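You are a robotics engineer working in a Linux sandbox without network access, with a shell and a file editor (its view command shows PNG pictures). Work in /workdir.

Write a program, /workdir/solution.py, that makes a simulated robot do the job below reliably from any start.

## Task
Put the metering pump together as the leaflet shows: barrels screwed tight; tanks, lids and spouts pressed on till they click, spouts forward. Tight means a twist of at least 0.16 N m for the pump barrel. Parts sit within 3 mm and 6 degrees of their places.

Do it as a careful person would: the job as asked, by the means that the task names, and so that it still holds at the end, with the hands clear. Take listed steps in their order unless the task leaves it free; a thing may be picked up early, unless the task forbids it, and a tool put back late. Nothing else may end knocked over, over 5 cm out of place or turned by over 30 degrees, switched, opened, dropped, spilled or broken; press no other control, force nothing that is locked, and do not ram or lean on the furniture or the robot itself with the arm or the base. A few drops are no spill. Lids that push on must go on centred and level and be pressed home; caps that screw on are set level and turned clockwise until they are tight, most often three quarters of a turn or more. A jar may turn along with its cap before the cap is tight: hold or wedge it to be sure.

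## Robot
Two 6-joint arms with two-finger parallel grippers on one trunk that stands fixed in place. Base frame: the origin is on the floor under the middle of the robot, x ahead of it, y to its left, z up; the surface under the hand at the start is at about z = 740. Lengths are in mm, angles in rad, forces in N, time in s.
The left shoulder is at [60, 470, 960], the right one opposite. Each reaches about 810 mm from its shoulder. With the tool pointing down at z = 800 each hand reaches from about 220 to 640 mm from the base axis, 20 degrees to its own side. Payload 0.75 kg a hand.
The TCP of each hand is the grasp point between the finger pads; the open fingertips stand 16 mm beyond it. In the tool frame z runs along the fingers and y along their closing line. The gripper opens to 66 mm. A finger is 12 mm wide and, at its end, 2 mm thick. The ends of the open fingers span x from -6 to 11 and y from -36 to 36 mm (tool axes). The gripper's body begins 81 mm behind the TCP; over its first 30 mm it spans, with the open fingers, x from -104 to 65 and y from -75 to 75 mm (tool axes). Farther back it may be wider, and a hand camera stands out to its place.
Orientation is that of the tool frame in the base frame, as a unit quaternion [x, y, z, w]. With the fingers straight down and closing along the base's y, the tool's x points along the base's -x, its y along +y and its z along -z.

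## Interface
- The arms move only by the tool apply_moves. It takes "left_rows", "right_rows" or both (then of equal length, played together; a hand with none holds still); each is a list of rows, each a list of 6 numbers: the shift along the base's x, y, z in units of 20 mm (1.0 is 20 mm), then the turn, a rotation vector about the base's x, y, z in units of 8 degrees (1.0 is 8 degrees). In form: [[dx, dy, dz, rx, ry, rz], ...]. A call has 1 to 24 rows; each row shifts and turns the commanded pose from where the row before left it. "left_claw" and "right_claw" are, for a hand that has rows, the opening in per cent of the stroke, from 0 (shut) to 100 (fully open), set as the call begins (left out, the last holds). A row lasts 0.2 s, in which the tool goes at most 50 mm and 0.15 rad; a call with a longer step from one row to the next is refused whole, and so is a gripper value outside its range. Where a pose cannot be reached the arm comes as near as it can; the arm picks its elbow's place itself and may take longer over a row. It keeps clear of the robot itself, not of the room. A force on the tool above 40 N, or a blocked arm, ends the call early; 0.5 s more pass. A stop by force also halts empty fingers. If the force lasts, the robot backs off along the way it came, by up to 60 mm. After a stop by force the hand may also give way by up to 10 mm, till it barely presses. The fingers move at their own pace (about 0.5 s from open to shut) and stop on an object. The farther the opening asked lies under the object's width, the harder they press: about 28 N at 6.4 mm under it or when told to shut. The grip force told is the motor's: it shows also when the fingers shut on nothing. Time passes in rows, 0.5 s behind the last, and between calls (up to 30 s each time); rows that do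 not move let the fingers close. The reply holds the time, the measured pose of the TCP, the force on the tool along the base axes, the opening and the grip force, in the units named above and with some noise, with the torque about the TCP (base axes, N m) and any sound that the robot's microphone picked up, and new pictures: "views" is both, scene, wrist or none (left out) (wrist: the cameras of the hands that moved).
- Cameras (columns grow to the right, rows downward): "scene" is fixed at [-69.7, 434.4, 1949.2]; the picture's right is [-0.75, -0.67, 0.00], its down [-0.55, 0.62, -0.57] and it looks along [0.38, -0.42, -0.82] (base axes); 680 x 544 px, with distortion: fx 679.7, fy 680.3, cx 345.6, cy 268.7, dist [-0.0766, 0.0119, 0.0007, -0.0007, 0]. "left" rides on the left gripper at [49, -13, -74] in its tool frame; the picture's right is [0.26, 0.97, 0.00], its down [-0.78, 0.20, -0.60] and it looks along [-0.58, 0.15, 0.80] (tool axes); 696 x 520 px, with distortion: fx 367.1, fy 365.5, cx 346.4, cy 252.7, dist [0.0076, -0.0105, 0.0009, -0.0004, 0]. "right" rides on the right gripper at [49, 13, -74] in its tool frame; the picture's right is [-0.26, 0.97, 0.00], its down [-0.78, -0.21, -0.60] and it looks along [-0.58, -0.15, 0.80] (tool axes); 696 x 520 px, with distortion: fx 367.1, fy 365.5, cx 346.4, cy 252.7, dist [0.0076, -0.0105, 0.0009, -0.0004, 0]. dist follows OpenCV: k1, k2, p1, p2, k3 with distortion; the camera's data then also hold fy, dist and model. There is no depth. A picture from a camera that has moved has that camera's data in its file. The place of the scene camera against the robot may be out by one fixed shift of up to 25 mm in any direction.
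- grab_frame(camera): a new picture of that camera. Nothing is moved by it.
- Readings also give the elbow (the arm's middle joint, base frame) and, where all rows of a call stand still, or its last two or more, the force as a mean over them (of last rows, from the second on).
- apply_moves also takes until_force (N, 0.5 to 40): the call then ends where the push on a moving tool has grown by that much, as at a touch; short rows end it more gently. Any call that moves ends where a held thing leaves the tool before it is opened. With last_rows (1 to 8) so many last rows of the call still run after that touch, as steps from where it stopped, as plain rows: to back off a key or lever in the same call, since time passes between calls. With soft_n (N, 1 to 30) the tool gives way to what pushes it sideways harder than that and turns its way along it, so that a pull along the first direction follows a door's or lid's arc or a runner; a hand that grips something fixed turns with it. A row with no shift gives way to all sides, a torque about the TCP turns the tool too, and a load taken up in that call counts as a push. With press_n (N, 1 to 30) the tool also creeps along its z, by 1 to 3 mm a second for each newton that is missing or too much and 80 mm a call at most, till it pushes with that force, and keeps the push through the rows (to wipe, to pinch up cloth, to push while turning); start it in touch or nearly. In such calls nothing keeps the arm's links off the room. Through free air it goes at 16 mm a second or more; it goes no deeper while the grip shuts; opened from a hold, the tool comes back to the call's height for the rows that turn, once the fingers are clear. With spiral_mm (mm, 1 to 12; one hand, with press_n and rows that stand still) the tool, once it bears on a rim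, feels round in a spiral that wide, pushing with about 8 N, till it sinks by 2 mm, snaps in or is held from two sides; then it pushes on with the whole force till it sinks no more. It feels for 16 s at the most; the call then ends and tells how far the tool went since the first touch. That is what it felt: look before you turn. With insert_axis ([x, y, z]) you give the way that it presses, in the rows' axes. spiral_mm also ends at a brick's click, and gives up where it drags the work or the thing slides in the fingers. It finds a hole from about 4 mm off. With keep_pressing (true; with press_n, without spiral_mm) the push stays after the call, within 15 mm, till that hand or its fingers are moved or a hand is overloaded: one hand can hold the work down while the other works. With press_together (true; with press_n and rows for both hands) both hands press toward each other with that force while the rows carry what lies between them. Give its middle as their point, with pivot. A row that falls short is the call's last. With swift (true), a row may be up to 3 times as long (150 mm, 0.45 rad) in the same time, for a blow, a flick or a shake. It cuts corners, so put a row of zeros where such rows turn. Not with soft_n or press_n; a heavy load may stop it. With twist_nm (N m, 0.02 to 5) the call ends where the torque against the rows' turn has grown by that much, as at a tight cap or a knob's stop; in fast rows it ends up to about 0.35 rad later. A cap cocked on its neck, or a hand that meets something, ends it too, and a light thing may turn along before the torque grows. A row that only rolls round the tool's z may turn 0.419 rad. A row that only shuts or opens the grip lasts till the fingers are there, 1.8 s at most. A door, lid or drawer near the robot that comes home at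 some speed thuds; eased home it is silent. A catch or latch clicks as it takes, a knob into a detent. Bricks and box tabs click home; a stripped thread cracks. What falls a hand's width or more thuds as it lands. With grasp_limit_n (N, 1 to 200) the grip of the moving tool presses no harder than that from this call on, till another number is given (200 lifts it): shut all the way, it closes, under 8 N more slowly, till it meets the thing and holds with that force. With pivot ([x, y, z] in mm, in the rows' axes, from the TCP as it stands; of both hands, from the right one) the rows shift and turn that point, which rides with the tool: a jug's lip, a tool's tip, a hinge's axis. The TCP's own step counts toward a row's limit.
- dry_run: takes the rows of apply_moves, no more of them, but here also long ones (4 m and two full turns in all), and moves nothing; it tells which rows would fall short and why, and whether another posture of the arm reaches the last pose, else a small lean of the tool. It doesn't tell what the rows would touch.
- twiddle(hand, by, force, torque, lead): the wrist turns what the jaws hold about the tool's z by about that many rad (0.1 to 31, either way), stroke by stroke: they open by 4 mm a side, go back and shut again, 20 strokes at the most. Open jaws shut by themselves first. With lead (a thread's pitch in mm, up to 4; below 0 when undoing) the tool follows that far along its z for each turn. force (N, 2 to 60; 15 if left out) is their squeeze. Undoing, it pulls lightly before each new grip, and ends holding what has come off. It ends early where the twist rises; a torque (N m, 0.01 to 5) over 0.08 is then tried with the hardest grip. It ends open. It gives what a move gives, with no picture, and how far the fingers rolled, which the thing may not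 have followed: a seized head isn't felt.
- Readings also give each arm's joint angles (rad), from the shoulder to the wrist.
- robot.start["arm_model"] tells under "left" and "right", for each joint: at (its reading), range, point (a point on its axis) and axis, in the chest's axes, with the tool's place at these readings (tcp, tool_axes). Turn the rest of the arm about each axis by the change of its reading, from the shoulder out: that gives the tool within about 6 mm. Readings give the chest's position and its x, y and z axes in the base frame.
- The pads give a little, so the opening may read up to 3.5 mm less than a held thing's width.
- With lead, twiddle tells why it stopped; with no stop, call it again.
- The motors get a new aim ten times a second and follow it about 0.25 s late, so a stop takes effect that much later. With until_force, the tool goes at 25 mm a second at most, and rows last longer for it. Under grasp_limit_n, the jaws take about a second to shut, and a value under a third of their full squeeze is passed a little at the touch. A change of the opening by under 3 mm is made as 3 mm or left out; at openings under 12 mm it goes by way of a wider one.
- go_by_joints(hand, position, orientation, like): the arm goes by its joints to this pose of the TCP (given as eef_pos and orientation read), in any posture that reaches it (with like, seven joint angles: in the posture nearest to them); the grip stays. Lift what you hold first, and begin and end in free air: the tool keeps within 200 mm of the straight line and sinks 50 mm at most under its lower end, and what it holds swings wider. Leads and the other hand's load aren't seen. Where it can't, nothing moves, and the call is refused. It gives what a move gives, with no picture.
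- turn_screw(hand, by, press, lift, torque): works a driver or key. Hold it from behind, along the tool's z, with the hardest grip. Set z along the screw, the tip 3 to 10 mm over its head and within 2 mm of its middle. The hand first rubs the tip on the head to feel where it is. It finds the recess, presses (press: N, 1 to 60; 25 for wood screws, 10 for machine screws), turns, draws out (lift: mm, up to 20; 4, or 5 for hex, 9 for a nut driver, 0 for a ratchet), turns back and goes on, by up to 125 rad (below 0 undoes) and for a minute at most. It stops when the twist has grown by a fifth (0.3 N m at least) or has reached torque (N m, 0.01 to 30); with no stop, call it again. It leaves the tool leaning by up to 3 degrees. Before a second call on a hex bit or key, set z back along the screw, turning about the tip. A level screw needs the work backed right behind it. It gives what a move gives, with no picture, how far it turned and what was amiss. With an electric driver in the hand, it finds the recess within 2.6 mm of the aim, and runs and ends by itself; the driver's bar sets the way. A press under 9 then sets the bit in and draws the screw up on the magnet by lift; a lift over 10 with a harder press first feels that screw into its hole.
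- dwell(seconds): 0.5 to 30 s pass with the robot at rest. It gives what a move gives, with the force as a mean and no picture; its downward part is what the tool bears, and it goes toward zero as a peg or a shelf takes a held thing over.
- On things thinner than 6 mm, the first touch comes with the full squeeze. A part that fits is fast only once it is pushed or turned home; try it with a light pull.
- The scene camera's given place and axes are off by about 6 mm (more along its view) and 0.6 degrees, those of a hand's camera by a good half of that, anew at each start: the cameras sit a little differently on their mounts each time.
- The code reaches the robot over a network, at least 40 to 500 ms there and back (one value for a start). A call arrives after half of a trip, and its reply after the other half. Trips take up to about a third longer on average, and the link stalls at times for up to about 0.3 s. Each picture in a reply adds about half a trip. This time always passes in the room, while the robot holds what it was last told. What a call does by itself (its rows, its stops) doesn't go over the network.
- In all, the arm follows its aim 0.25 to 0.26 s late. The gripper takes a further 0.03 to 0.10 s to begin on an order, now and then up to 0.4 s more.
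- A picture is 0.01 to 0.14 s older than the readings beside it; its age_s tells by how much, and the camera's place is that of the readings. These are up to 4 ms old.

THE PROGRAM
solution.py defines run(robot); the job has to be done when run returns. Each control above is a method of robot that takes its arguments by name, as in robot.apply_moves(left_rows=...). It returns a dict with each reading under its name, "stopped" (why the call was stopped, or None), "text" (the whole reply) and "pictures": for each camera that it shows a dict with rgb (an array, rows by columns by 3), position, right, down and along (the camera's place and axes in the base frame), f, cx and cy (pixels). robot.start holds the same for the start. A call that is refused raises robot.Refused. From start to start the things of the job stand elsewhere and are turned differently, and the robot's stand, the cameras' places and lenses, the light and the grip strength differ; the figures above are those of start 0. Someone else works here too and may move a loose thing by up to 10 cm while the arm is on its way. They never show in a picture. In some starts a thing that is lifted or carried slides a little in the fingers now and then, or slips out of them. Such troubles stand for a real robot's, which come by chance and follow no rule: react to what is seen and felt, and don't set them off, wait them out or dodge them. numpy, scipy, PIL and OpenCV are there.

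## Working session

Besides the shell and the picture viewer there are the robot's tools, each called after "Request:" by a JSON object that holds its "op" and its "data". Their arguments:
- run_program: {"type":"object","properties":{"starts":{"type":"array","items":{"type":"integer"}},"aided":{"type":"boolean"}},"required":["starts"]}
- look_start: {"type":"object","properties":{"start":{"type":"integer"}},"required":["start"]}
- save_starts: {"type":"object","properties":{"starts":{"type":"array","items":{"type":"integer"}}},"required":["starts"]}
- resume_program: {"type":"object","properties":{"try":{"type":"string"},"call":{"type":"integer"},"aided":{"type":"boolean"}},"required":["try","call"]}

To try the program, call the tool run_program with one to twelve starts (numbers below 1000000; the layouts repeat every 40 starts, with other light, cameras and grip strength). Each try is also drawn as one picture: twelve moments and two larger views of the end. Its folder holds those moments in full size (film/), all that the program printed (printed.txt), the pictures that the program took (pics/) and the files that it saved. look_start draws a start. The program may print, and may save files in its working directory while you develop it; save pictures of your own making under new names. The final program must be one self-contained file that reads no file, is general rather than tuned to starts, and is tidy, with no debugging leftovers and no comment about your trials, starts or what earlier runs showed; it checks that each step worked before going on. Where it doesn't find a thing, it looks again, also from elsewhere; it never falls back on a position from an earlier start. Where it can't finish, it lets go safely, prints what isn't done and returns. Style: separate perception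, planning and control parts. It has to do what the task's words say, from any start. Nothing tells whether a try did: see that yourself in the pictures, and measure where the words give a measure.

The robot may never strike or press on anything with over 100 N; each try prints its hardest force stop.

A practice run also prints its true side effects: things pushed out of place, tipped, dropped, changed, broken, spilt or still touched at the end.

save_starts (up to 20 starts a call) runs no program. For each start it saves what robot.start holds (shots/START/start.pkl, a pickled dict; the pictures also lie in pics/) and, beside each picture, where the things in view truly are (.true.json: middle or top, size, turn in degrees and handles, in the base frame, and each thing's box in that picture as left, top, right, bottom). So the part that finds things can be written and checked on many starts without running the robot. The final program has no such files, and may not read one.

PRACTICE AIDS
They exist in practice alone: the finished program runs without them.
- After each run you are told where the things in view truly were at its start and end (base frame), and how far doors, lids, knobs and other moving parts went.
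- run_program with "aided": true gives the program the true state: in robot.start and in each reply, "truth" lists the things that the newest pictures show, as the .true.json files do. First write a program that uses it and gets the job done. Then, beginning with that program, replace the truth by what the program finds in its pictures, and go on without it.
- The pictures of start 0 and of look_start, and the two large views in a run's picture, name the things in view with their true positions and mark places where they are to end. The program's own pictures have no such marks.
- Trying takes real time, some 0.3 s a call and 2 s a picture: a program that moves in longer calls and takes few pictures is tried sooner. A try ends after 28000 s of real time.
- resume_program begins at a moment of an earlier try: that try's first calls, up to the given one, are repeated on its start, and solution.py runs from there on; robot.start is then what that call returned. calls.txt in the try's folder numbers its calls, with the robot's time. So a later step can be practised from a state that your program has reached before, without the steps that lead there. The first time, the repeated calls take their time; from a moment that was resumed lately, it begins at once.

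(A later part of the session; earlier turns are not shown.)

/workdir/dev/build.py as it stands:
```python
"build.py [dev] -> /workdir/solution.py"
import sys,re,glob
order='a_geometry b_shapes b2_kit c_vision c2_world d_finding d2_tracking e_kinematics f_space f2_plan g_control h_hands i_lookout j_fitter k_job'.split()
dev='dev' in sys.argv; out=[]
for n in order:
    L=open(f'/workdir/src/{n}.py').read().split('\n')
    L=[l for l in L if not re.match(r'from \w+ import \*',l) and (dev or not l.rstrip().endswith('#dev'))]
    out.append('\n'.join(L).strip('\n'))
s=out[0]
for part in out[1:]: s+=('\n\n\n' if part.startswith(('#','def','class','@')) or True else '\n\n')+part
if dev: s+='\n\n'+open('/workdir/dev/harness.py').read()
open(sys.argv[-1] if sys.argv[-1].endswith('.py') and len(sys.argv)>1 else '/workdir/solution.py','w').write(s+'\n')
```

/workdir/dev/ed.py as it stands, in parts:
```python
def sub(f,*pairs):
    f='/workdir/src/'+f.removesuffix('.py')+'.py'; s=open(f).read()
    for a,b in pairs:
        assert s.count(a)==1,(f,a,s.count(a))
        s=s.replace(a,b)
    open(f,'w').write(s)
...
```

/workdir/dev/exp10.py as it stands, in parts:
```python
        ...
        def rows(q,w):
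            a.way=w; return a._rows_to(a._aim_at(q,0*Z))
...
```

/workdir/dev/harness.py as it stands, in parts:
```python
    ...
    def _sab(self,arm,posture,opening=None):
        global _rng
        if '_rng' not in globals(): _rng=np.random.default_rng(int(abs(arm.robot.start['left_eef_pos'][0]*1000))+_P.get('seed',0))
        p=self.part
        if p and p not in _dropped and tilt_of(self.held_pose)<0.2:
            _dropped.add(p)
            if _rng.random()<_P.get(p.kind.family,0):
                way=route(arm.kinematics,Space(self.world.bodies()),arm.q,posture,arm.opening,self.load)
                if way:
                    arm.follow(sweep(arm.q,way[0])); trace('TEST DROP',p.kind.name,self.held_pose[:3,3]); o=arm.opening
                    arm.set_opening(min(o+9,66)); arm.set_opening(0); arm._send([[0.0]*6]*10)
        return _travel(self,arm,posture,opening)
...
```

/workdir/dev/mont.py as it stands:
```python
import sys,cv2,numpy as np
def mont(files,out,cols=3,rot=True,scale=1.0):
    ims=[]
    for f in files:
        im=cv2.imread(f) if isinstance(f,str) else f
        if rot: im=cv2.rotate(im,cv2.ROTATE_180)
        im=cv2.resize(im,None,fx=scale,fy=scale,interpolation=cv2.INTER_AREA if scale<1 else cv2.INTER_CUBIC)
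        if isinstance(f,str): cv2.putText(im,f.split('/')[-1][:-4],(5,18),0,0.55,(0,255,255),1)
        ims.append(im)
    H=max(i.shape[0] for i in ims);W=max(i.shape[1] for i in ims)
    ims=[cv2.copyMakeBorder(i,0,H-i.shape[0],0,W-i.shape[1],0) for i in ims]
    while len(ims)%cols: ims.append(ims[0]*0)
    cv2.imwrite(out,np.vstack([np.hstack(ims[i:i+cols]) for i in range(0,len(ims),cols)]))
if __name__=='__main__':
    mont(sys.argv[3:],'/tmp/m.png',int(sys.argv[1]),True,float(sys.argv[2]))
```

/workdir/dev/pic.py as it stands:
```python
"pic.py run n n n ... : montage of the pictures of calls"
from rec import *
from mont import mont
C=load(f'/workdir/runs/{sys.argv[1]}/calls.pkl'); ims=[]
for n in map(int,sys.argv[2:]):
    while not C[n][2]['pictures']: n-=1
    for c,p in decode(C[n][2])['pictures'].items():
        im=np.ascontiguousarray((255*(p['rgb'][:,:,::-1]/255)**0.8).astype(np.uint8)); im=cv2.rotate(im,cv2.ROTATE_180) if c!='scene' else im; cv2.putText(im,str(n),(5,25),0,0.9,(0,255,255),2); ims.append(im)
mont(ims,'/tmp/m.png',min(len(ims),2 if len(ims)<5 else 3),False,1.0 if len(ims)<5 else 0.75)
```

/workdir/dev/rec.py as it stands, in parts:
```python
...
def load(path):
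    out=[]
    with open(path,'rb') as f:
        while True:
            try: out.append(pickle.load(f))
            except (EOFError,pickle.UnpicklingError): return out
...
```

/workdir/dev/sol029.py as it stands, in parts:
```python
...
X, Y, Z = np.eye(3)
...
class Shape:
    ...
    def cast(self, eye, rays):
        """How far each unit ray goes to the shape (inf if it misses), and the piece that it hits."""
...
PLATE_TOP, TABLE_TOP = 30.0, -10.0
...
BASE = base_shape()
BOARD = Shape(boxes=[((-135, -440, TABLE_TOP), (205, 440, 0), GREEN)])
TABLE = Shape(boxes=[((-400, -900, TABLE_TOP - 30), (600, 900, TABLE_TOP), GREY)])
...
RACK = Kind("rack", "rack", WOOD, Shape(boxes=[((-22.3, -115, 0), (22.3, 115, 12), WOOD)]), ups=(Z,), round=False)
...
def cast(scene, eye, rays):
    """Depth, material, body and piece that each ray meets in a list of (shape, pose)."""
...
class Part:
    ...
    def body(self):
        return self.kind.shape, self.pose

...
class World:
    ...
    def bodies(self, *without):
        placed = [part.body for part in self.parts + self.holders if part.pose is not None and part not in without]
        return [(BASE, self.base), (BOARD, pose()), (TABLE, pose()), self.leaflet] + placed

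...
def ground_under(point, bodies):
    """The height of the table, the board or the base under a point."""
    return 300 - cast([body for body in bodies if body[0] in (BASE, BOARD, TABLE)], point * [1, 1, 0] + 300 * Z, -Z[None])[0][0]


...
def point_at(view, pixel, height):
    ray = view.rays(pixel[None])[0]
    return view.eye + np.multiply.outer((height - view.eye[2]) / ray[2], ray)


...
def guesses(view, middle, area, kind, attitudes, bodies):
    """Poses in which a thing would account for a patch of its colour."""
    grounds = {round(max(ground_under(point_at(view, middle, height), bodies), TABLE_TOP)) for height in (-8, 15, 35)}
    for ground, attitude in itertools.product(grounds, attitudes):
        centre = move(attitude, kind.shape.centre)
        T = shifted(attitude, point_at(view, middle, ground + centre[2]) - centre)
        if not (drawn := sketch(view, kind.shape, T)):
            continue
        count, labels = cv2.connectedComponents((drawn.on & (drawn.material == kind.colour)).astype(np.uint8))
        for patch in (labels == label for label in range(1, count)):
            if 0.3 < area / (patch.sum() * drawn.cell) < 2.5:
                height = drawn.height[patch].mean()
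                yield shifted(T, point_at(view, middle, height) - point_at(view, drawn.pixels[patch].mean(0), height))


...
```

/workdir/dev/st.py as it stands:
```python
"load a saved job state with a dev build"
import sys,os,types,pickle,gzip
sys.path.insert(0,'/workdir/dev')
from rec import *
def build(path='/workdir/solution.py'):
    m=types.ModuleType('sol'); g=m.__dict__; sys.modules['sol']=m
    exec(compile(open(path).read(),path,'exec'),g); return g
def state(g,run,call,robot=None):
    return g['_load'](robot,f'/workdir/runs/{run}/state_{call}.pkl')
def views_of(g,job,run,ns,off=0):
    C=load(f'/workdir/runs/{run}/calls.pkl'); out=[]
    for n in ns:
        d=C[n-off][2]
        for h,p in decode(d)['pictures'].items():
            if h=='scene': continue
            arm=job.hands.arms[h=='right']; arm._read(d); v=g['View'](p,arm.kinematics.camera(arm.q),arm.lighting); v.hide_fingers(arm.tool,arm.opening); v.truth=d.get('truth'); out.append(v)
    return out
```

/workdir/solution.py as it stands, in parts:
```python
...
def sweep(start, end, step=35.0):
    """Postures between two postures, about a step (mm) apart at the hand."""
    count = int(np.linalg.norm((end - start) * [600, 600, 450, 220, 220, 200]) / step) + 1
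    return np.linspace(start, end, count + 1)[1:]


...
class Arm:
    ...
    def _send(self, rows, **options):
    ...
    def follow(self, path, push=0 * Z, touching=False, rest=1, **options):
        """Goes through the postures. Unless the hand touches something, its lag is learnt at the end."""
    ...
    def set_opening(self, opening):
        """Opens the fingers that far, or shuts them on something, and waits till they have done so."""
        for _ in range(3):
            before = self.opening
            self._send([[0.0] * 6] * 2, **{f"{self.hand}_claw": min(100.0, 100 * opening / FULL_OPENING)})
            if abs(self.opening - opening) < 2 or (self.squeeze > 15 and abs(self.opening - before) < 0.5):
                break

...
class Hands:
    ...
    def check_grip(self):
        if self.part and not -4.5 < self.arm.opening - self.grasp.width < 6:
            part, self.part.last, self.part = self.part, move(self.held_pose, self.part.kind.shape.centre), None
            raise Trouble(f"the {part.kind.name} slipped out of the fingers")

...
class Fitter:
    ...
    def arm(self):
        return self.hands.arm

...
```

View /tmp/m.png

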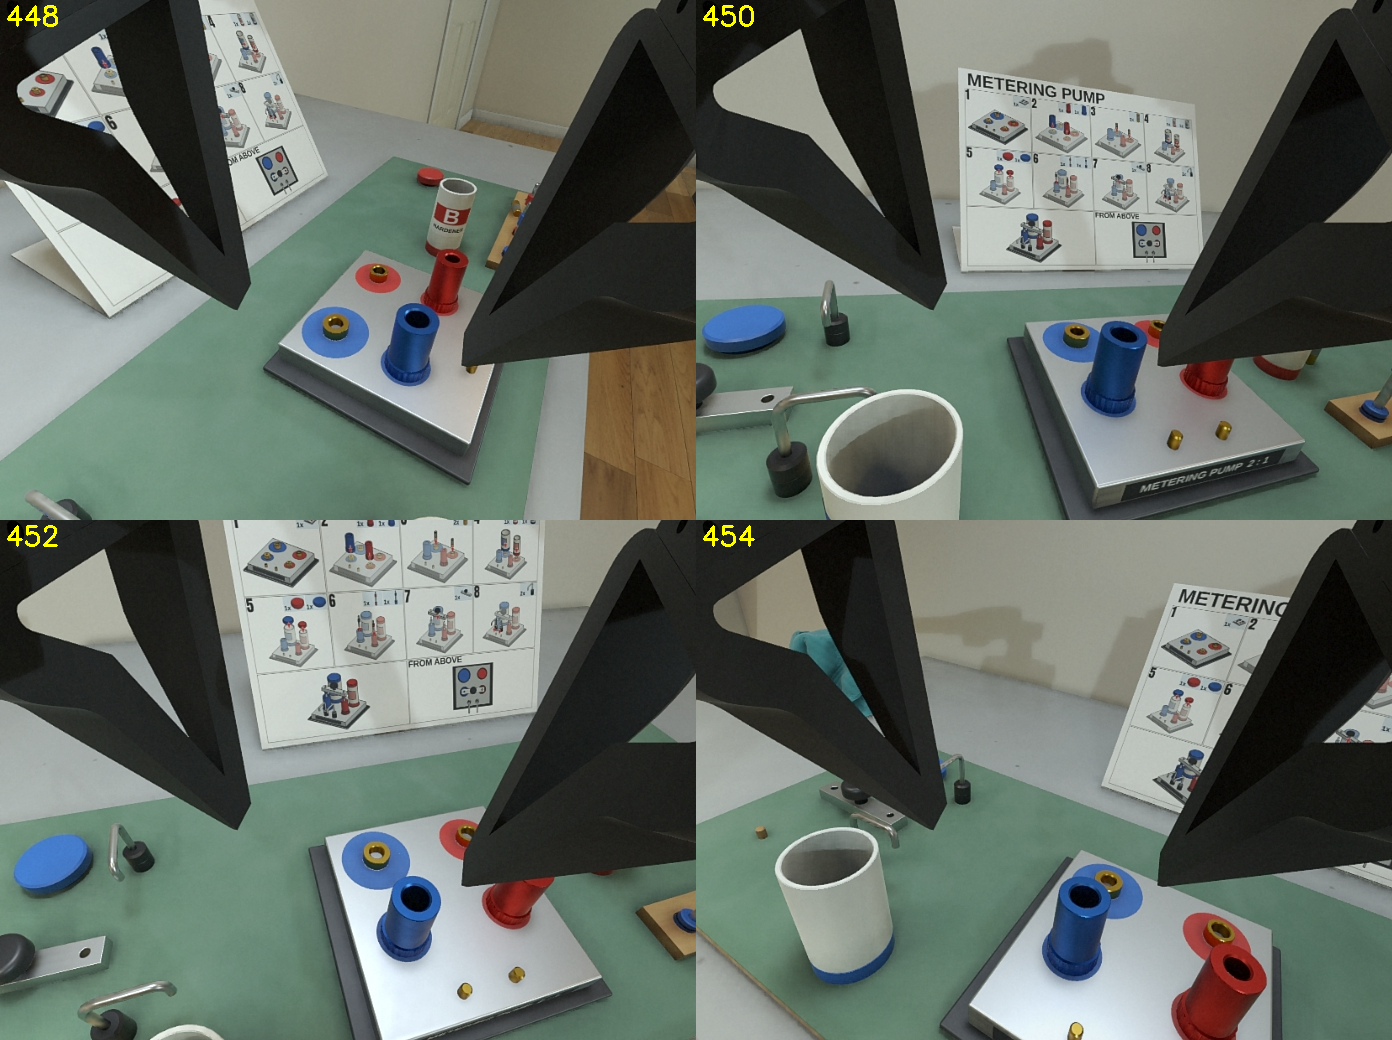

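```bash
cd /workdir/dev; cat ed.py; python - <<'E'
from ed import *
sub('d_finding',
('''    """The height of the table, the board or the base under a point."""
    return 300 - cast([body for body in bodies if body[0] in (BASE, BOARD, TABLE)], point * [1, 1, 0] + 300 * Z, -Z[None])[0][0]''',
'''    """The height of the table, the board, the rack or the base under a point."""
    grounds = [body for body in bodies if body[0] in (TABLE, BOARD, RACK.shape, BASE)]
    return max(300 - cast(grounds, point * [1, 1, 0] + 300 * Z, -Z[None])[0][0], TABLE_TOP)'''),
('''    grounds = {round(max(ground_under(point_at(view, middle, height), bodies), TABLE_TOP)) for height in (-8, 15, 35)}
''','''    grounds = {round(ground_under(point_at(view, middle, height), bodies)) for height in (-8, 15, 35)}
    if RACK.shape.top in grounds:
        grounds.add(0)      # the pistons stand in it, not on it
'''))
E
cd ..; python dev/build.py dev; ls runs/029_start14 | head -40 | tr '\n' ' '
```

```text
def sub(f,*pairs):
    f='/workdir/src/'+f.removesuffix('.py')+'.py'; s=open(f).read()
    for a,b in pairs:
        assert s.count(a)==1,(f,a,s.count(a))
        s=s.replace(a,b)
    open(f,'w').write(s)
def between(f,a,b,new):
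    f='/workdir/src/'+f.removesuffix('.py')+'.py'; s=open(f).read(); assert s.count(a)==1,(a,s.count(a))
    i=s.index(a); j=s.index(b,i+1) if b else len(s); open(f,'w').write(s[:i]+new+s[j:])
B.pkl calls.pkl calls.txt film film.png log.txt pics printed.txt solution.py state_1033.pkl state_1093.pkl state_113.pkl state_1179.pkl state_1231.pkl state_1248.pkl state_125.pkl state_1300.pkl state_137.pkl state_1386.pkl state_1403.pkl state_1455.pkl state_1541.pkl state_1558.pkl state_1574.pkl state_1660.pkl state_1754.pkl state_1812.pkl state_1857.pkl state_291.pkl state_306.pkl state_307.pkl state_329.pkl state_422.pkl state_436.pkl state_443.pkl state_501.pkl state_528.pkl state_622.pkl state_708.pkl state_794.pkl 
```

```bash
cd /workdir/dev; cat > /tmp/t1.py <<'E'
import sys; sys.path.insert(0,'/workdir/dev')
from st import *
g=build(); run='029_start14'
job=state(g,run,528)
g['TRACE'].append(lambda *a: a[0] not in('   ranked',) and print(*a))
part=[p for p in job.world.parts if p.kind.family=='strainer' and not p.mounted][0]
for ns in (range(529,538),range(538,546),range(546,580)):
    V=views_of(g,job,run,ns); print(len(V))
    f=g['find_thing'](V,part.kind,job.world.bodies(part),True); print(f.merit,f.pose)
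    if f.pose is not None: part.pose=f.pose
seat=g['seat_station'](job.world,part,-1)
w=g['plan_way'](job.hands.arms,job.world,part,seat); print(w and w.cost)
E
OMP_NUM_THREADS=1 timeout 500 python -u /tmp/t1.py | cut -c1-150 | tail -70; python pic.py 029_start14 531 533 535 537
```

```text
     try strainer 0.2 0.11 [ -50.3  -335.33    9.81] 0 40
     try strainer 0.19 0.07 [ -54.46 -325.12   11.61] 0 40
     try strainer 0.11 0.04 [ -69.71 -338.13   11.43] 0 25
     try strainer 0.09 0.03 [ -55.35 -347.07    9.82] 0 19
     try strainer 0.21 0.11 [ -47.71 -335.75    9.46] 0 39
     try strainer 0.19 0.07 [ -53.97 -316.49    9.66] 0 37
     try strainer 0.77 0.71 [ -47.13 -342.     17.45] 89 170
     try strainer 0.76 0.71 [ -47.13 -341.99   17.44] 89 169
     try strainer 0.76 0.71 [ -47.07 -341.95   17.37] 89 172
     try strainer 0.77 0.72 [ -47.16 -342.01   17.47] 89 171
     try strainer 0.5 0.29 [ -57.41 -300.93   17.87] 90 112
     try strainer 0.5 0.29 [ -57.16 -300.91   17.64] 90 111
     try strainer 0.5 0.29 [ -57.64 -300.95   18.07] 91 112
     try strainer 0.17 0.08 [ -50.7  -307.94   13.88] 91 38
     try strainer 0.24 0.08 [ -62.   -282.07   18.14] 91 56
     try strainer 0.32 0.17 [ -36.45 -336.23   16.95] 89 72
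     try strainer 0.21 0.07 [ -49.09 -279.37   15.7 ] 92 45
     try strainer 0.24 0.08 [ -62.15 -282.1    18.15] 91 57
     try strainer 0.75 0.69 [ -47.12 -341.96   17.36] 89 169
     try strainer 0.75 0.7 [ -47.14 -342.     17.47] 89 165
     try strainer 0.77 0.71 [ -47.19 -342.03   17.63] 90 170
     try strainer 0.76 0.71 [ -47.17 -342.     17.55] 90 169
     try strainer 0.74 0.69 [ -47.13 -341.98   17.4 ] 89 165
     try strainer 0.74 0.69 [ -47.16 -342.01   17.48] 90 163
     try strainer 0.75 0.69 [ -47.24 -342.06   17.74] 90 167
     try strainer 0.75 0.7 [ -47.19 -342.02   17.59] 90 167
     try strainer 0.28 0.0 [ -50.37 -335.32   33.37] 180 33
     try strainer 0.26 0.21 [ -50.23 -337.     32.34] 180 30
     try strainer 0.22 0.15 [ -51.29 -334.74   39.76] 180 34
     try strainer 0.31 0.0 [ -50.66 -335.91   33.94] 180 36
  found strainer 0.68
0.6821147688606913 [[   0.      0.97   -0.24  -47.16]
 [  -0.01    0.24    0.97 -342.01]
 [   1.     -0.      0.01   17.47]
 [   0.      0.      0.      1.  ]]
16
     try strainer 0.22 0.13 [ -52.81 -339.13   10.81] 0 28
     try strainer 0.19 0.1 [ -61.91 -339.78   11.09] 0 16
     try strainer 0.19 0.09 [ -57.97 -331.41   11.11] 0 22
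     try strainer 0.26 0.14 [ -46.29 -335.78   10.39] 0 32
     try strainer 0.7 0.6 [ -47.3  -341.37   17.42] 88 101
     try strainer 0.7 0.59 [ -47.19 -341.27   17.32] 87 101
     try strainer 0.25 0.2 [ -43.74 -334.21   16.96] 90 25
     try strainer 0.24 0.18 [ -46.01 -330.84   17.14] 89 32
     try strainer 0.47 0.22 [ -53.2  -300.03   17.21] 88 65
     try strainer 0.41 0.17 [ -49.55 -300.4    16.02] 90 58
     try strainer 0.21 0.08 [ -35.49 -307.35   17.26] 90 28
     try strainer 0.2 0.08 [ -35.19 -307.5    17.09] 90 27
     try strainer 0.17 0.06 [ -17.04 -344.61   17.18] 89 22
     try strainer 0.2 0.08 [ -27.95 -315.95   16.61] 90 26
     try strainer 0.15 0.05 [ -24.22 -360.8    16.85] 90 21
     try strainer 0.19 0.07 [ -30.61 -366.45   16.43] 91 27
     try strainer 0.7 0.58 [ -47.25 -341.08   16.99] 84 101
     try strainer 0.71 0.59 [ -47.29 -341.22   17.25] 86 104
     try strainer 0.71 0.6 [ -47.39 -341.32   17.61] 87 103
     try strainer 0.7 0.58 [ -47.3  -341.24   17.25] 86 103
     try strainer 0.7 0.56 [ -47.29 -340.96   16.95] 83 101
     try strainer 0.69 0.58 [ -47.35 -341.25   17.44] 86 101
     try strainer 0.68 0.58 [ -47.87 -341.89   19.39] 93 96
     try strainer 0.71 0.6 [ -47.32 -341.28   17.32] 86 104
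     try strainer 0.44 0.36 [ -51.59 -336.     32.48] 180 30
     try strainer 0.43 0.35 [ -51.61 -336.04   32.5 ] 180 30
     try strainer 0.26 0.17 [ -50.92 -337.95   43.19] 180 31
     try strainer 0.19 0.12 [ -56.36 -338.81   42.98] 180 20
  found strainer 0.57
0.5724088920723996 [[   0.01    0.98   -0.18  -47.3 ]
 [  -0.04    0.18    0.98 -341.37]
 [   1.      0.      0.04   17.42]
 [   0.      0.      0.      1.  ]]
12.715761961340556
```

```bash
cd /workdir; sed -n 680,760p runs/029_start18/log.txt | cut -c1-170
```

```text
[942]     settle [ 0.89  2.1  -2.06] [0.1  0.27 0.05]
[943]     settle [ 1.23 -1.26 -0.19] [ 0.01 -0.1   0.06]
[944]     settle [ 1.27  2.43 -0.4 ] [0.23 0.15 0.16]
[945]     settle [-0.14 -1.48  3.94] [-0.39 -0.1   0.18]
[946]     settle [-0.67 -0.26  0.84] [-0.24 -0.1   0.26]
[947]     settle [-0.63  0.55 -3.59] [0.19 0.42 0.23]
[948]     settle [-1.44  0.58 -1.32] [ 0.13 -0.08  0.18]
[949]     settle [1.17 0.77 2.82] [-0.21 -0.04  0.24]
[950]     lower 20.3 [ 1.14  0.83 20.73] [ 1.9 -4.1  1.7] 
[951]     lower 18.3 [ 1.49  0.77 18.14] [-0.1 -0.2  2.7] 
[952]     lower 16.3 [ 1.47  0.49 16.6 ] [-0.3  3.4  2. ] 
[953]     lower 14.3 [ 1.98 -0.5  16.43] [-1.1  1.9  4.1] 
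[954]     lower 12.3 [ 2.61 -1.45 16.06] [ 0.8 -3.6  5. ] 
[955]     lower 10.3 [ 2.7  -1.42 15.15] [ 1.6 -3.3  4.9] 
[956]     lower 5.3 [ 3.03 -1.91 14.18] [-1.1  2.1  7.6] 
[957]       TRUTH piston [-17, 44, 87] foot 41.0 tilt 2 yaw 90; piston [-17, -46, 87] foot 41.0 tilt 2 yaw 5; yoke [-14, -2, 150] foot 127.0 tilt 3 yaw 91
[957]    held 0.58 131 [ 1.45 -1.45 -0.38 -2.61 -2.69 -0.06] | moved 0.63 142 [ 1.65 -1.6  -0.43 -2.89 -3.11 -0.22]
[957]    base 0.99 22 [ 0.05 -0.09  0.02 -0.    0.   -0.  ]
[957]    refit blue piston 0.0 0.0 0 False [0. 0. 0. 0. 0. 0.]
[957]    refit red piston 0.41 0.45 40 True [ 0.14 -0.04  0.02 -0.    0.13 -0.  ]
[957]    missed [ 3.54 -3.11 14.05]
[960]     settle [-1.49 -1.27 -3.89] [ 0.43  0.37 -0.04]
[961]     settle [-2.36  1.85 -1.07] [ 0.42  0.08 -0.07]
[962]     settle [ 0.22  0.99 -3.47] [ 1.04  0.49 -0.09]
[963]     settle [ 0.8   1.26 -0.43] [0.47 0.29 0.01]
[964]     settle [ 0.05 -0.5   2.04] [0.43 0.13 0.11]
[965]     settle [-0.61  0.88 -2.39] [0.95 0.54 0.11]
[966]     settle [ 1.11 -0.89  1.64] [0.38 0.3  0.13]
[967]     settle [ 1.51  0.29 -3.69] [0.61 0.29 0.28]
[968]     lower 13.8 [ 1.68  0.05 15.31] [ 4.3 -7.9  4.2] 
[969]     lower 11.8 [ 1.03  0.64 11.4 ] [ 5.3 -9.3  8.5] 
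[970]     lower 9.8 [ 0.89  0.45 11.35] [-4.   5.6  1.1] 
[971]     lower 4.8 [ 0.45  0.72 11.46] [-3.4  4.8  3.1] 
[972]     press 4 [ 0.71 -0.1  11.01] [-1.69  2.85  9.58] 
[973]     press 8 [ 0.68  0.01 10.9 ] [-0.12 -0.87 11.55] 
[974]     press 12 [ 0.71  0.19 10.61] [ 3.53 -7.15 17.26] 
[975]     press 16 [ 0.81  0.37 10.41] [-2.16  2.91 15.01] 
[976]     press 20 [1.02 0.56 9.73] [ 1.05 -2.8  20.66] 
[977]     wiggle [1.21 0.84 9.53] [-10.35  15.36  14.01] 
[978]     wiggle [1.39 1.21 9.32] [ 4.3  -6.91 18.81] 
[979]     wiggle [1.5  1.48 9.22] [ 3.07 -3.3  17.32] 
[980]     wiggle [1.92 1.5  8.91] [-11.43  19.46  13.79] 
[981]     wiggle [2.56 1.49 8.59] [ 2.11 -1.9  18.92] 
[981] TROUBLE the yoke did not go home
      t=1854 real=2283 cpu=136
[983]       TRUTH piston [-17, 44, 105] foot 59.0 tilt 2 yaw 89; yoke [-13, 0, 172] foot 144.0 tilt 8 yaw 92
[983]    held 0.36 77 [ 1.87 -2.82  0.5  -5.76 -3.2   1.35] | moved 0.6 124 [  2.95  -5.04   0.41 -10.37  -6.15   0.7 ]
[985]       TRUTH yoke [-14, 0, 189] foot 161.0 tilt 8 yaw 92
[985]    held 0.38 80 [ 1.5  -2.5   0.52 -5.1  -2.62  1.35] | moved 0.64 129 [ 2.75 -4.8   0.39 -9.88 -5.6   0.73]
[985]   -->  None [-53. 160.   0.] 3.0
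[987]       TRUTH yoke [-51, 159, 53] foot 32.0 tilt 2 yaw 150
[987]    held 0.78 151 [-0.05 -0.21  0.01 -0.87  0.23 -0.07] | moved 0.8 154 [ 0.03 -0.23  0.   -0.89 -0.02 -0.23]
[990]     lower 2.9 [ 1.57 -2.25  4.66] [-3.9  5.   1.3] 
[991]     lower 0.9 [ 0.69 -0.17  0.48] [-4.2  7.3  2.5] 
[992]     lower -1.1 [ 0.65 -0.35 -0.54] [-4.5  7.4  5. ] 
[993]     lower -3.1 [ 0.85 -0.43 -0.61] [-5.4  6.7  5. ] 
[994]     lower -5.1 [ 1.59 -0.73 -0.7 ] [-3.5  5.   7.9] 
[997] ===== yoke 0 0.2 [('right', 15, 34, [-51, 159, 0]), ('right', 15, 34, [-17, 0, 114])]
      t=1890 real=2340 cpu=148
[1003]       TRUTH yoke [-51, 159, 20] foot 0.0 tilt 0 yaw 150
[1003]    refit yoke 0.84 0.98 274 True [ 0.13 -1.27  0.73  0.5   0.08  0.35]
[1003]    refit spout 0.52 0.73 82 True [ 0.12 -0.52 -0.26  0.37 -0.13  1.61]
[1006]    refit yoke 0.8 0.95 334 True [ 0.52 -1.18  0.41  0.43  0.12  0.4 ]
[1009]    reached [-0.57  0.12 -0.54  0.14 -0.04  0.15]
[1011]    shut 32.5 34 33.2 [-0.35  0.25 -0.67  0.11 -0.1   0.17]
[1012]    standing 0.89 244 [-0.13  0.32 -0.2   0.03 -0.01 -0.13]
[1014]       TRUTH yoke [-51, 160, 46] foot 26.0 tilt 0 yaw 150
[1014]    held 0.82 224 [-0.05 -0.03  0.01 -0.05  0.04 -0.01] | moved 0.83 226 [-0.04  0.07 -0.01  0.06 -0.18 -0.11]
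[1014]   -->  0 [-17.74   0.33 114.58] 0.2
[1014]    aside [ 0.  0. 42.]
[1016]       TRUTH yoke [-15, -3, 177] foot 156.0 tilt 1 yaw 90
[1016]    held 0.7 211 [ 0.56  0.03 -0.18 -0.16 -1.24 -0.48] | moved 0.7 213 [ 0.55  0.03 -0.18 -0.18 -1.24 -0.49]
[1016]    base 0.93 123 [ 0.16 -0.95 -0.24  0.08  0.04 -0.11]
[1016]    refit blue piston 0.4 0.57 31 True [ 0.06 -0.14  0.02  0.1   0.2  -0.  ]
[1016]    refit red piston 0.51 0.59 43 True [-0.53  0.12  0.01 -0.01 -0.07  0.  ]
[1019]       TRUTH yoke [-19, 0, 161] foot 140.0 tilt 2 yaw 90
[1019]    held 0.71 218 [ 0.52  0.01 -0.25 -0.17 -1.15 -0.46] | moved 0.71 219 [ 0.56  0.02 -0.24 -0.16 -1.26 -0.46]
[1019]    base 1.0 109 [0.17 0.25 0.09 0.01 0.   0.03]
[1019]    refit blue piston 0.37 0.51 30 True [-0.09  0.01  0.   -0.01 -0.03  0.  ]
[1019]    refit red piston 0.48 0.57 31 True [-0.09 -0.04  0.    0.06 -0.08 -0.  ]
[1021]     settle [ 0.87  0.57 -0.92] [ 0.16 -0.12  0.11]
```

```bash
cd /workdir; sed -n 835,940p runs/029_start18/log.txt | grep -vE "settle|lower|refit" | cut -c1-190
```

```text
[1113]       TRUTH spout [-86, -23, 75] foot 39.0 tilt 3 yaw -87
[1113]    held 0.63 84 [-0.89  0.13  0.2   0.34  3.08  0.12] | moved 0.69 93 [-0.95  0.14  0.23  0.35  3.02  2.14]
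[1113]    base 0.78 131 [ 0.14  0.13 -0.23 -0.03 -0.01  0.05]
[1113]    standing 0.68 92 [-0.08  0.02  0.06  0.04 -0.1   2.01]
[1113]    missed [-0.21 -0.23  9.91]
[1127]    held 0.65 89 [-0.46  0.1   0.09  0.4   1.64  0.47] | moved 0.65 89 [-0.46  0.1   0.08  0.4   1.67  0.5 ]
[1127] TROUBLE the spout has slid in the fingers
      t=2134 real=2665 cpu=189
[1129]       TRUTH spout [-85, -22, 92] foot 56.0 tilt 2 yaw -89
[1129]    held 0.62 83 [-0.59  0.19  0.14  0.52  1.98  0.54] | moved 0.61 82 [-0.6   0.18  0.12  0.54  2.09  0.62]
[1129]   -->  -1 [-66.68 -20.93  29.73] 2.6
[1129]    aside [ 0.  0. 35.]
[1131]       TRUTH spout [-88, -23, 99] foot 64.0 tilt 1 yaw -89
[1131]    held 0.57 77 [-0.53  0.19  0.17  0.54  1.93  0.5 ] | moved 0.57 77 [-0.49  0.17  0.18  0.56  1.99  0.56]
[1131]    base 0.87 176 [-0.85 -0.38 -0.06 -0.   -0.02 -0.29]
[1134]       TRUTH spout [-88, -19, 84] foot 49.0 tilt 1 yaw -89
[1134]    held 0.65 87 [-0.55  0.18  0.17  0.44  1.72  0.44] | moved 0.65 88 [-0.58  0.19  0.14  0.55  2.01  0.6 ]
[1134]    base 0.79 156 [ 0.37  0.19 -0.    0.03 -0.    0.02]
[1146]       TRUTH spout [-71, 370, 35] foot 0.0 tilt 0 yaw -90; spout [-88, -24, 76] foot 41.0 tilt 1 yaw -89
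[1146]    held 0.59 80 [-0.5   0.14  0.1   0.51  1.88  0.6 ] | moved 0.6 80 [-0.5   0.13  0.05  0.57  2.12  0.77]
[1146]    base 0.73 122 [ 0.15  0.09 -0.02 -0.01 -0.01  0.12]
[1146]    standing 0.49 67 [ 2.28 -0.98 -1.5  -0.28 -0.24 -5.94]
[1146]    missed [ 2.6  -3.28  9.98]
[1161]       TRUTH spout [-89, -24, 74] foot 39.0 tilt 1 yaw -83
[1161]    held 0.45 62 [-0.01 -0.15  0.15 -0.21 -0.92 -0.58] | moved 0.55 78 [-1.68  0.47  1.08  0.21  0.08  4.  ]
[1163]       TRUTH spout [-88, -25, 92] foot 57.0 tilt 0 yaw -84
[1163]    held 0.49 67 [-1.12  0.19  0.45  0.49  1.55  0.13] | moved 0.57 77 [-2.45  0.61  1.46  0.18  0.39  6.05]
[1163] TROUBLE the spout has slid in the fingers
      t=2198 real=2765 cpu=203
[1164]    held 0.47 65 [-0.96  0.41  0.51  0.67  1.55  0.34] | moved 0.53 71 [-2.48  0.67  1.37  0.6   1.91  7.03]
[1164]   -->  -1 [-67.07 -20.87  29.88] 4.7
[1164]    aside [ 0.  0. 35.]
[1166]       TRUTH spout [-93, -23, 99] foot 64.0 tilt 1 yaw -84
[1166]    held 0.45 63 [-0.65  0.28  0.44  0.43  0.56 -0.07] | moved 0.56 75 [-2.26  0.74  1.49  0.26  0.4   6.07]
[1168]       TRUTH spout [-93, -23, 119] foot 84.0 tilt 1 yaw -83
[1168]    held 0.48 66 [-0.69  0.25  0.21  0.67  1.86 -0.26] | moved 0.53 70 [-2.62  0.61  1.31  0.56  2.56  7.21]
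[1168]    base 0.94 169 [-1.04  0.09 -0.13 -0.02  0.02 -0.24]
[1171]       TRUTH spout [-91, -21, 83] foot 48.0 tilt 1 yaw -83
[1171]    held 0.49 69 [-0.61  0.24  0.32  0.44  0.77  0.13] | moved 0.59 77 [-2.54  0.59  1.29  0.41  2.08  7.06]
[1171]    base 0.79 158 [ 0.58 -0.1   0.16  0.05 -0.03  0.07]
[1189]     press 4 [ 2.34 -0.43  0.42] [-2.03 -3.03 10.41] 
[1190]     press 8 [ 2.43 -0.6   0.35] [-2.83 -6.18 14.44] 
[1191]     press 12 [ 2.55 -0.56  0.26] [-3.25 -4.32 17.61] 
[1192]     press 16 [ 2.34 -0.76 -0.67] [-1.43  0.19 18.96] snap
[1196]       TRUTH spout [-71, 370, 35] foot 0.0 tilt 0 yaw -90; spout [-89, -23, 65] foot 30.0 tilt 0 yaw -83
[1204]    base 0.71 155 [-0.65 -0.25  0.27  0.03  0.01  0.02]
[1204]    base 0.86 295 [-0.83  0.24 -0.16  0.04  0.01  0.08]
[1204]    base 0.83 228 [-0.11 -0.09 -0.2   0.07  0.   -0.  ]
[1204]    base 0.83 303 [-0.6  -0.02 -0.24 -0.   -0.02  0.07]
[1204]    spout turn 6.4 0.72 282 4
[1204] TROUBLE the spout does not point forward
      t=2273 real=2886 cpu=217
[1204] ===== spout -1 3.4 [('left', 50, 20, [-67, -20, 30]), ('left', 50, 20, [-67, -20, 30])]
      t=2273 real=2887 cpu=217
```

```bash
cd /workdir; rm dev/sabotage.txt; ls runs | cut -d_ -f1 | uniq -c | tr '\n' ' '; echo; grep -l "left the tool" runs/02*/log.txt | while read f; do grep -n -A1 "left the tool" $f | grep -v "t=" | cut -c1-70 | sed "s|^|$f |"; grep -n "slipped out" $f | cut -c1-90; done; for r in runs/027* runs/026* runs/025*; do echo "$r: $(tail -1 $r/printed.txt | cut -c1-80) setbacks $(grep -c Setback $r/printed.txt)"; done
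```

```text
      1 003       1 004       1 005       1 006       1 007       1 008       3 009       6 010       3 011       3 012       1 013       2 014       2 015       2 016       2 017       1 018       2 019       2 020       1 021       5 022       8 023       1 024       1 025       1 026       8 027       1 028       8 029 
runs/023_start17/log.txt 45:[68] TROUBLE the right arm was stopped (stopped in row 5 (right han
47:[68] TROUBLE the blue barrel slipped out of the fingers
runs/027_start15/log.txt 587:[711] TROUBLE the left arm was stopped (stopped in row 7 (left han
589:[711] TROUBLE the spout slipped out of the fingers
runs/027_start17/log.txt 125:[186] TROUBLE the right arm was stopped (stopped in row 4 (right h
runs/027_start17/log.txt --
runs/027_start17/log.txt 141:[209] TROUBLE the right arm was stopped (stopped in row 5 (right h
runs/027_start17/log.txt --
runs/027_start17/log.txt 189:[277] TROUBLE the right arm was stopped (stopped in row 5 (right h
runs/027_start17/log.txt --
runs/027_start17/log.txt 228:[328] TROUBLE the right arm was stopped (stopped in row 3 (right h
runs/027_start17/log.txt --
runs/027_start17/log.txt 251:[355] TROUBLE the right arm was stopped (stopped in row 3 (right h
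runs/027_start17/log.txt --
runs/027_start17/log.txt 268:[380] TROUBLE the right arm was stopped (stopped in row 3 (right h
runs/027_start17/log.txt --
runs/027_start17/log.txt 301:[425] TROUBLE the right arm was stopped (stopped in row 5 (right h
111:[162] TROUBLE the blue barrel slipped out of the fingers
127:[186] TROUBLE the blue barrel slipped out of the fingers
143:[209] TROUBLE the blue barrel slipped out of the fingers
159:[232] TROUBLE the blue barrel slipped out of the fingers
174:[254] TROUBLE the blue barrel slipped out of the fingers
191:[277] TROUBLE the blue barrel slipped out of the fingers
206:[300] TROUBLE the blue barrel slipped out of the fingers
230:[328] TROUBLE the blue barrel slipped out of the fingers
253:[355] TROUBLE the blue barrel slipped out of the fingers
270:[380] TROUBLE the blue barrel slipped out of the fingers
287:[403] TROUBLE the blue barrel slipped out of the fingers
303:[425] TROUBLE the blue barrel slipped out of the fingers
runs/028_start2/log.txt 94:[853] TROUBLE the left arm was stopped (stopped in row 7 (left hand
runs/028_start2/log.txt --
runs/028_start2/log.txt 132:[912] TROUBLE the left arm was stopped (stopped in row 7 (left han
96:[853] TROUBLE the spout slipped out of the fingers
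134:[912] TROUBLE the spout slipped out of the fingers
runs/029_start14/log.txt 174:[307] TROUBLE the right arm was stopped (stopped in row 8 (right h
176:[307] TROUBLE the red barrel slipped out of the fingers
275:[443] TROUBLE the strainer slipped out of the fingers
runs/027_start0: The metering pump is assembled. setbacks 0
runs/027_start10: The metering pump is assembled. setbacks 0
runs/027_start13: The metering pump is assembled. setbacks 3
runs/027_start15: The metering pump is assembled. setbacks 9
runs/027_start17: Not mounted: blue barrel, red barrel, strainer, strainer, resin tank, hardener t setbacks 26
runs/027_start2: The metering pump is assembled. setbacks 0
runs/027_start20: The metering pump is assembled. setbacks 2
runs/027_start8: Not mounted: spout, spout. setbacks 30
runs/026_start15: 100 -60 -20 220 220 220 220 220 220 220 setbacks 0
runs/025_start15: pull 5 [(-89, [-90.0, 18.0, 83.0], 0), (-90, [0.0, 0.0, 20.0], 0)] [ 1. -1. -6.] setbacks 0
```

```bash
cd /workdir; for s in 33 17; do n=$(grep -n "in the way" runs/029_start$s/log.txt | head -1 | cut -d: -f1); sed -n "$((n-14)),$((n+16))p" runs/029_start$s/log.txt | cut -c1-190; echo; done
```

```text
[798]   -->  1 [-18.15  44.89  40.43] 0.5
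[798]    aside [-51.46   1.3   72.4 ]
[799] TEST DROP blue piston [ -66.55 -199.6   146.48]
[803] TROUBLE the blue piston slipped out of the fingers
      t=1479 real=1807 cpu=125
[807]       TRUTH piston [20, -198, 8] foot -4.0 tilt 93 yaw 92
[813]   found blue piston 0.51
[825]   found blue piston 0.59
[825] ===== blue piston 1 6.1 [('right', 80, 12, [-25, -198, 10]), ('right', 80, 12, [-18, 44, 40])]
      t=1541 real=1870 cpu=133
[827]    refit blue piston 0.64 0.69 157 True [ 0.12  0.22 -0.08 -0.    0.17  0.18]
[827]    refit red piston 0.56 0.59 92 True [ 0.38 -0.21  0.07 -0.48 -0.22 -0.  ]
[830]    refit blue piston 0.65 0.71 84 True [ 0.5  -0.35 -0.04 -0.03  1.94  0.42]
[833]    reached [ 3.57  2.82  6.86  0.11 -0.25 -0.02]
[834] TROUBLE something is in the way to the blue piston
      t=1562 real=1885 cpu=133
[845]   found blue piston 0.53
[853]   found blue piston 0.59
[861]   found red piston 0.57
[861] ===== blue piston 1 6.9 [('right', 80, 12, [-24, -198, 10]), ('right', 80, 12, [-18, 44, 40])]
      t=1635 real=1953 cpu=143
[866]    refit blue piston 0.55 0.61 103 True [ 0.09  0.03 -0.13 -0.02  0.98  0.1 ]
[869]    reached [ 0.43 -0.25  0.32  0.08 -0.07 -0.22]
[871]    shut 10.6 12 33.0 [ 0.49  0.1   2.6   0.04 -0.38  0.05]
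[872]       TRUTH piston [21, -197, 11] foot 0.0 tilt 93 yaw 92
[872]    standing 0.6 54 [ 0.84  0.28  0.58  0.02 -1.69 -0.39]
[874]       TRUTH piston [22, -197, 35] foot 24.0 tilt 92 yaw 92
[874]    held 0.82 70 [-0.37 -0.24  1.47  0.01  0.01  0.28] | moved 0.82 71 [-0.29 -0.17  1.86 -0.04  0.69  0.18]
[874]   -->  1 [-18.15  44.89  40.43] 4.8
[874]    aside [ 0.   0.  72.4]
[877]       TRUTH piston [-22, 46, 150] foot 105.0 tilt 1 yaw 90

[737]   -->  -1 [-18.5  -45.59  40.32] 0.0
[737]    aside [17.7  17.66 72.4 ]
[738] TEST DROP red piston [ -62.96 -261.43  142.18]
[742] TROUBLE the red piston slipped out of the fingers
      t=1576 real=1963 cpu=126
[745]       TRUTH piston [-100, -260, 13] foot -6.0 tilt 104 yaw 89
[751]   found red piston 0.0
[787]   found red piston 0.5
[796]   found red piston 0.56
[796] ===== red piston -1 8.4 [('right', 100, 12, [-55, -259, 24]), ('right', 100, 12, [-18, -45, 40])]
      t=1712 real=2097 cpu=134
[798]    refit red piston 0.61 0.67 127 True [ 0.11  0.15 -0.03  0.01 -0.19 -0.16]
[801]    refit red piston 0.63 0.67 89 True [ 0.25  0.39 -0.   -0.02 -0.81  0.18]
[803]    reached [-1.79  3.12 15.6   0.15  0.57 -0.11]
[804] TROUBLE something is in the way to the red piston
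      t=1734 real=2116 cpu=135
[816]   found red piston 0.49
[825]   found red piston 0.56
[825] ===== red piston -1 9.4 [('right', 100, 12, [-55, -259, 24]), ('right', 100, 12, [-18, -45, 40])]
      t=1794 real=2181 cpu=144
[830]    refit red piston 0.6 0.65 98 True [ 0.1   0.11 -0.03 -0.01 -0.82  0.11]
[832]    reached [-0.71 -0.42 -0.84 -0.13  0.21  0.08]
[834]    shut 10.4 12 33.2 [ 0.11 -0.17 -1.32 -0.15  0.22  0.07]
[835]    standing 0.51 37 [ 0.46 -0.24  0.01  0.08 -0.07 -0.29]
[837]       TRUTH piston [-99, -261, 38] foot 19.0 tilt 104 yaw 89
[837]    held 0.7 46 [ 0.02 -0.15 -0.84  0.03  0.38 -0.29] | moved 0.72 47 [ 0.04 -0.23 -1.34  0.02  0.72 -0.34]
[837]   -->  -1 [-18.5  -45.59  40.32] 6.3
[837]    aside [ 0.   0.  72.4]
[840]       TRUTH piston [-18, -46, 158] foot 112.0 tilt 1 yaw 8
[840]    held 0.73 62 [ 0.19 -0.71 -0.13 -0.53 -0.26 -0.  ] | moved 0.7 61 [ 0.31 -1.77 -0.34 -1.22 -0.33 -0.  ]
[840]    base 0.0 0 [0. 0. 0. 0. 0. 0.]
```

```bash
cd /workdir/dev; python - <<'E'
import sys; sys.path.insert(0,'.')
from rec import *
for run,ns in (('029_start33',range(828,835)),('029_start33',range(864,871)),('029_start17',range(799,805)),('029_start17',range(828,834)),('029_start5',range(822,829))):
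    C=load(f'/workdir/runs/{run}/calls.pkl'); print(run)
    for n in ns:
        c=C[n]; d=c[2]; rows=np.array(c[1].get('right_rows',[[0]*6]))
        print(n,len(rows),rows.sum(0)[:3]*20,d['right_eef_pos'],d['right_wrist_force'],d['right_wrist_torque'],d['right_gripper_width'],d['right_joint angles'],[l[:100] for l in d['text'].split('\n') if 'reach' in l or 'heard' in l])
E
```

```text
029_start33
828 2 [0. 0. 0.] [456.6, -190.9, 914.6] [8.9, 6.6, -1.4] [-0.04, 0.14, -0.04] 25.9 [0.663, 0.426, 0.0, 1.473, -0.134, 1.136, 0.696] []
829 21 [  83.53   -3.42 -127.17] [541.4, -195.8, 799.3] [-14.3, -8.5, 0.8] [0.04, -0.21, 0.03] 25.9 [0.497, 1.131, 0.0, 0.572, 0.058, 1.642, 0.496] []
830 1 [0. 0. 0.] [541.4, -195.8, 799.3] [-13.6, -7.0, 1.2] [0.0, -0.14, 0.05] 25.9 [0.497, 1.131, 0.0, 0.572, 0.058, 1.642, 0.496] []
831 2 [-0.22 -2.24 -3.64] [539.1, -196.6, 796.9] [-19.8, -10.8, 1.5] [0.06, -0.26, -0.02] 25.9 [0.492, 1.169, 0.0, 0.508, 0.072, 1.698, 0.496] []
832 5 [ -8.56   0.89 -29.78] [528.5, -199.2, 764.5] [8.4, 5.4, 0.5] [-0.22, 0.2, 0.01] 25.9 [0.496, 1.147, 0.0, 0.665, 0.075, 1.576, 0.478] []
833 4 [6.33 3.91 6.46] [535.9, -193.7, 773.5] [-19.5, -10.6, 1.8] [0.11, -0.29, 0.0] 25.9 [0.499, 1.182, 0.0, 0.56, 0.075, 1.632, 0.49] []
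834 4 [ 5.02 -4.49 22.2 ] [540.0, -194.5, 793.7] [-18.3, -8.6, 0.2] [0.17, -0.26, -0.01] 25.9 [0.494, 1.19, 0.0, 0.476, 0.075, 1.709, 0.496] []
029_start33
864 2 [0. 0. 0.] [458.2, -191.9, 915.7] [-8.6, -7.7, -1.0] [0.26, -0.18, -0.01] 25.9 [0.658, 0.428, 0.0, 1.466, -0.129, 1.14, 0.689] []
865 19 [  81.27   -3.7  -115.57] [536.6, -196.9, 799.4] [-18.0, -9.3, 1.5] [-0.18, 0.16, 0.06] 25.9 [0.499, 1.112, 0.0, 0.611, 0.059, 1.634, 0.497] []
866 1 [0. 0. 0.] [536.7, -196.8, 799.4] [-16.3, -8.8, 2.1] [-0.21, 0.18, 0.07] 25.9 [0.499, 1.112, 0.0, 0.609, 0.059, 1.634, 0.497] []
867 2 [ 3.73 -1.04 -2.53] [541.4, -194.4, 795.9] [-20.0, -10.0, 1.5] [0.05, -0.25, -0.04] 25.9 [0.496, 1.168, 0.0, 0.51, 0.07, 1.681, 0.496] []
868 5 [-4.68  2.45 -3.21] [533.4, -196.8, 773.4] [21.9, 10.8, -4.6] [-0.16, 0.21, 0.04] 25.9 [0.497, 1.14, 0.0, 0.646, 0.07, 1.581, 0.49] []
869 3 [-0.92 -0.29 -5.85] [532.3, -196.8, 768.0] [20.3, 11.4, -3.2] [-0.16, 0.22, -0.04] 25.9 [0.499, 1.138, 0.0, 0.667, 0.07, 1.559, 0.49] []
870 2 [0. 0. 0.] [532.2, -196.5, 769.9] [-7.9, -3.3, -3.9] [0.18, -0.22, -0.04] 10.6 [0.501, 1.131, 0.0, 0.674, 0.066, 1.555, 0.487] []
029_start17
799 2 [0. 0. 0.] [313.7, -450.3, 917.5] [-8.9, -0.3, -2.0] [0.04, -0.23, 0.0] 25.9 [0.017, -0.141, 0.0, 2.236, 0.084, 1.161, -2.438] []
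800 21 [ -56.09   49.28 -118.37] [262.3, -401.3, 802.3] [2.2, 2.0, 5.0] [-0.14, 0.1, -0.09] 25.9 [0.585, 0.063, 0.0, 2.569, -0.464, 0.654, -2.203] []
801 1 [0. 0. 0.] [261.9, -401.4, 802.1] [3.1, 2.8, 4.3] [-0.17, 0.15, -0.1] 25.9 [0.585, 0.063, 0.0, 2.571, -0.464, 0.653, -2.201] []
802 4 [  1.63  -6.15 -24.96] [262.6, -403.8, 789.3] [1.5, 2.6, 5.4] [-0.16, 0.13, -0.06] 25.9 [0.574, 0.112, 0.0, 2.583, -0.511, 0.592, -2.154] ['right hand out of reach, approached as far as the arm can: row 2 (row 2: the arm would meet the robo']
803 7 [  1.65  -4.08 -16.86] [262.5, -404.9, 788.0] [1.2, 1.4, 3.4] [-0.12, 0.09, -0.03] 25.9 [0.571, 0.117, 0.0, 2.587, -0.517, 0.585, -2.147] ['right hand out of reach, approached as far as the arm can: row 6 (row 6: the arm would meet the robo']
804 4 [ 5.97 10.04 20.31] [258.9, -400.9, 800.9] [-0.3, -1.6, -7.8] [0.18, -0.16, 0.07] 25.9 [0.599, 0.059, 0.0, 2.585, -0.476, 0.642, -2.171] []
029_start17
828 2 [0. 0. 0.] [314.1, -450.1, 919.0] [-8.5, -0.7, -2.3] [-0.08, -0.27, -0.05] 25.9 [0.019, -0.143, 0.0, 2.234, 0.082, 1.164, -2.431] []
829 22 [ -55.33   51.23 -120.33] [263.7, -398.4, 802.2] [2.7, 1.0, 5.0] [-0.16, 0.12, -0.05] 25.9 [0.632, 0.098, 0.0, 2.539, -0.501, 0.71, -2.11] []
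830 1 [0. 0. 0.] [263.4, -398.6, 802.0] [1.9, 1.4, 5.0] [-0.14, 0.14, -0.05] 25.9 [0.632, 0.098, 0.0, 2.541, -0.501, 0.71, -2.11] []
831 4 [  0.69  -7.93 -25.03] [263.4, -404.9, 777.6] [2.2, 3.0, 4.6] [-0.19, 0.11, -0.11] 25.9 [0.611, 0.185, 0.0, 2.571, -0.606, 0.59, -2.009] []
832 3 [ 6.    1.01 -4.31] [264.1, -407.5, 771.5] [-5.9, -2.7, 4.7] [-0.19, 0.08, -0.07] 25.9 [0.604, 0.216, 0.0, 2.569, -0.637, 0.574, -1.981] []
833 2 [0. 0. 0.] [264.7, -407.4, 771.0] [-7.4, -2.7, 6.1] [0.04, -0.03, 0.05] 10.4 [0.604, 0.22, 0.0, 2.567, -0.637, 0.574, -1.981] []
029_start5
822 2 [0. 0. 0.] [264.6, -98.9, 904.4] [-3.2, -5.3, 0.8] [-0.13, 0.03, 0.02] 25.8 [1.004, 0.379, 0.0, 1.588, 0.14, 1.281, -2.023] []
823 10 [ -61.78   10.38 -116.8 ] [205.2, -86.8, 793.0] [0.6, 2.6, 3.3] [-0.23, 0.03, 0.05] 25.8 [1.157, 0.532, 0.0, 1.758, 0.131, 0.955, -2.063] []
824 1 [0. 0. 0.] [205.1, -87.0, 792.7] [1.0, 2.5, 2.8] [-0.24, 0.07, 0.06] 25.8 [1.157, 0.532, 0.0, 1.759, 0.131, 0.955, -2.063] []
825 4 [1.77 7.26 9.95] [204.3, -83.7, 787.8] [5.1, 10.5, -3.6] [-0.19, 0.17, -0.02] 25.8 [1.183, 0.532, 0.0, 1.777, 0.08, 0.901, -1.962] []
826 5 [ -4.2   -6.12 -39.6 ] [203.4, -84.4, 774.2] [2.2, 3.3, 3.2] [-0.22, 0.17, 0.02] 25.8 [1.185, 0.56, 0.0, 1.784, 0.079, 0.866, -1.967] ['right hand out of reach, approached as far as the arm can: row 3 (row 3: the arm would meet the robo']
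827 7 [ -0.82  -0.2  -16.05] [203.1, -84.9, 770.6] [2.3, 1.1, 4.7] [-0.24, 0.19, 0.07] 25.8 [1.185, 0.567, 0.0, 1.787, 0.079, 0.855, -1.967] []
828 5 [ 6.4   9.23 35.67] [203.9, -84.6, 787.1] [-1.7, -1.9, -5.1] [0.18, -0.15, 0.03] 25.8 [1.183, 0.532, 0.0, 1.78, 0.079, 0.899, -1.963] []
```

```bash
cd /workdir; python - <<'E'
s=open('dev/harness.py').read()
a="arm.follow(sweep(arm.q,way[0])); trace"
b="_w=np.vstack([sweep(*leg,step=10) for leg in zip([arm.q,*way],way)]); arm.follow(_w[:max(1,int(len(_w)*_rng.uniform(0.4,1.0)))][::-3][::-1]); trace"
assert a in s
s=s.replace(a,b)
a="arm.set_opening(0); arm._send([[0.0]*6]*10)"
assert a in s
s=s.replace(a,a+"; self.check_grip()")
open('dev/harness.py','w').write(s)
E
echo "dict(barrel=0.2,strainer=0.2,tank=0.15,lid=0.2,piston=0.2,yoke=0.3,spout=0.35)" > dev/sabotage.txt; python dev/build.py dev; cp solution.py dev/sol030.py; cp -r src dev/src030; python -c "import ast;ast.parse(open('solution.py').read())"
```

```text
(no output)
```

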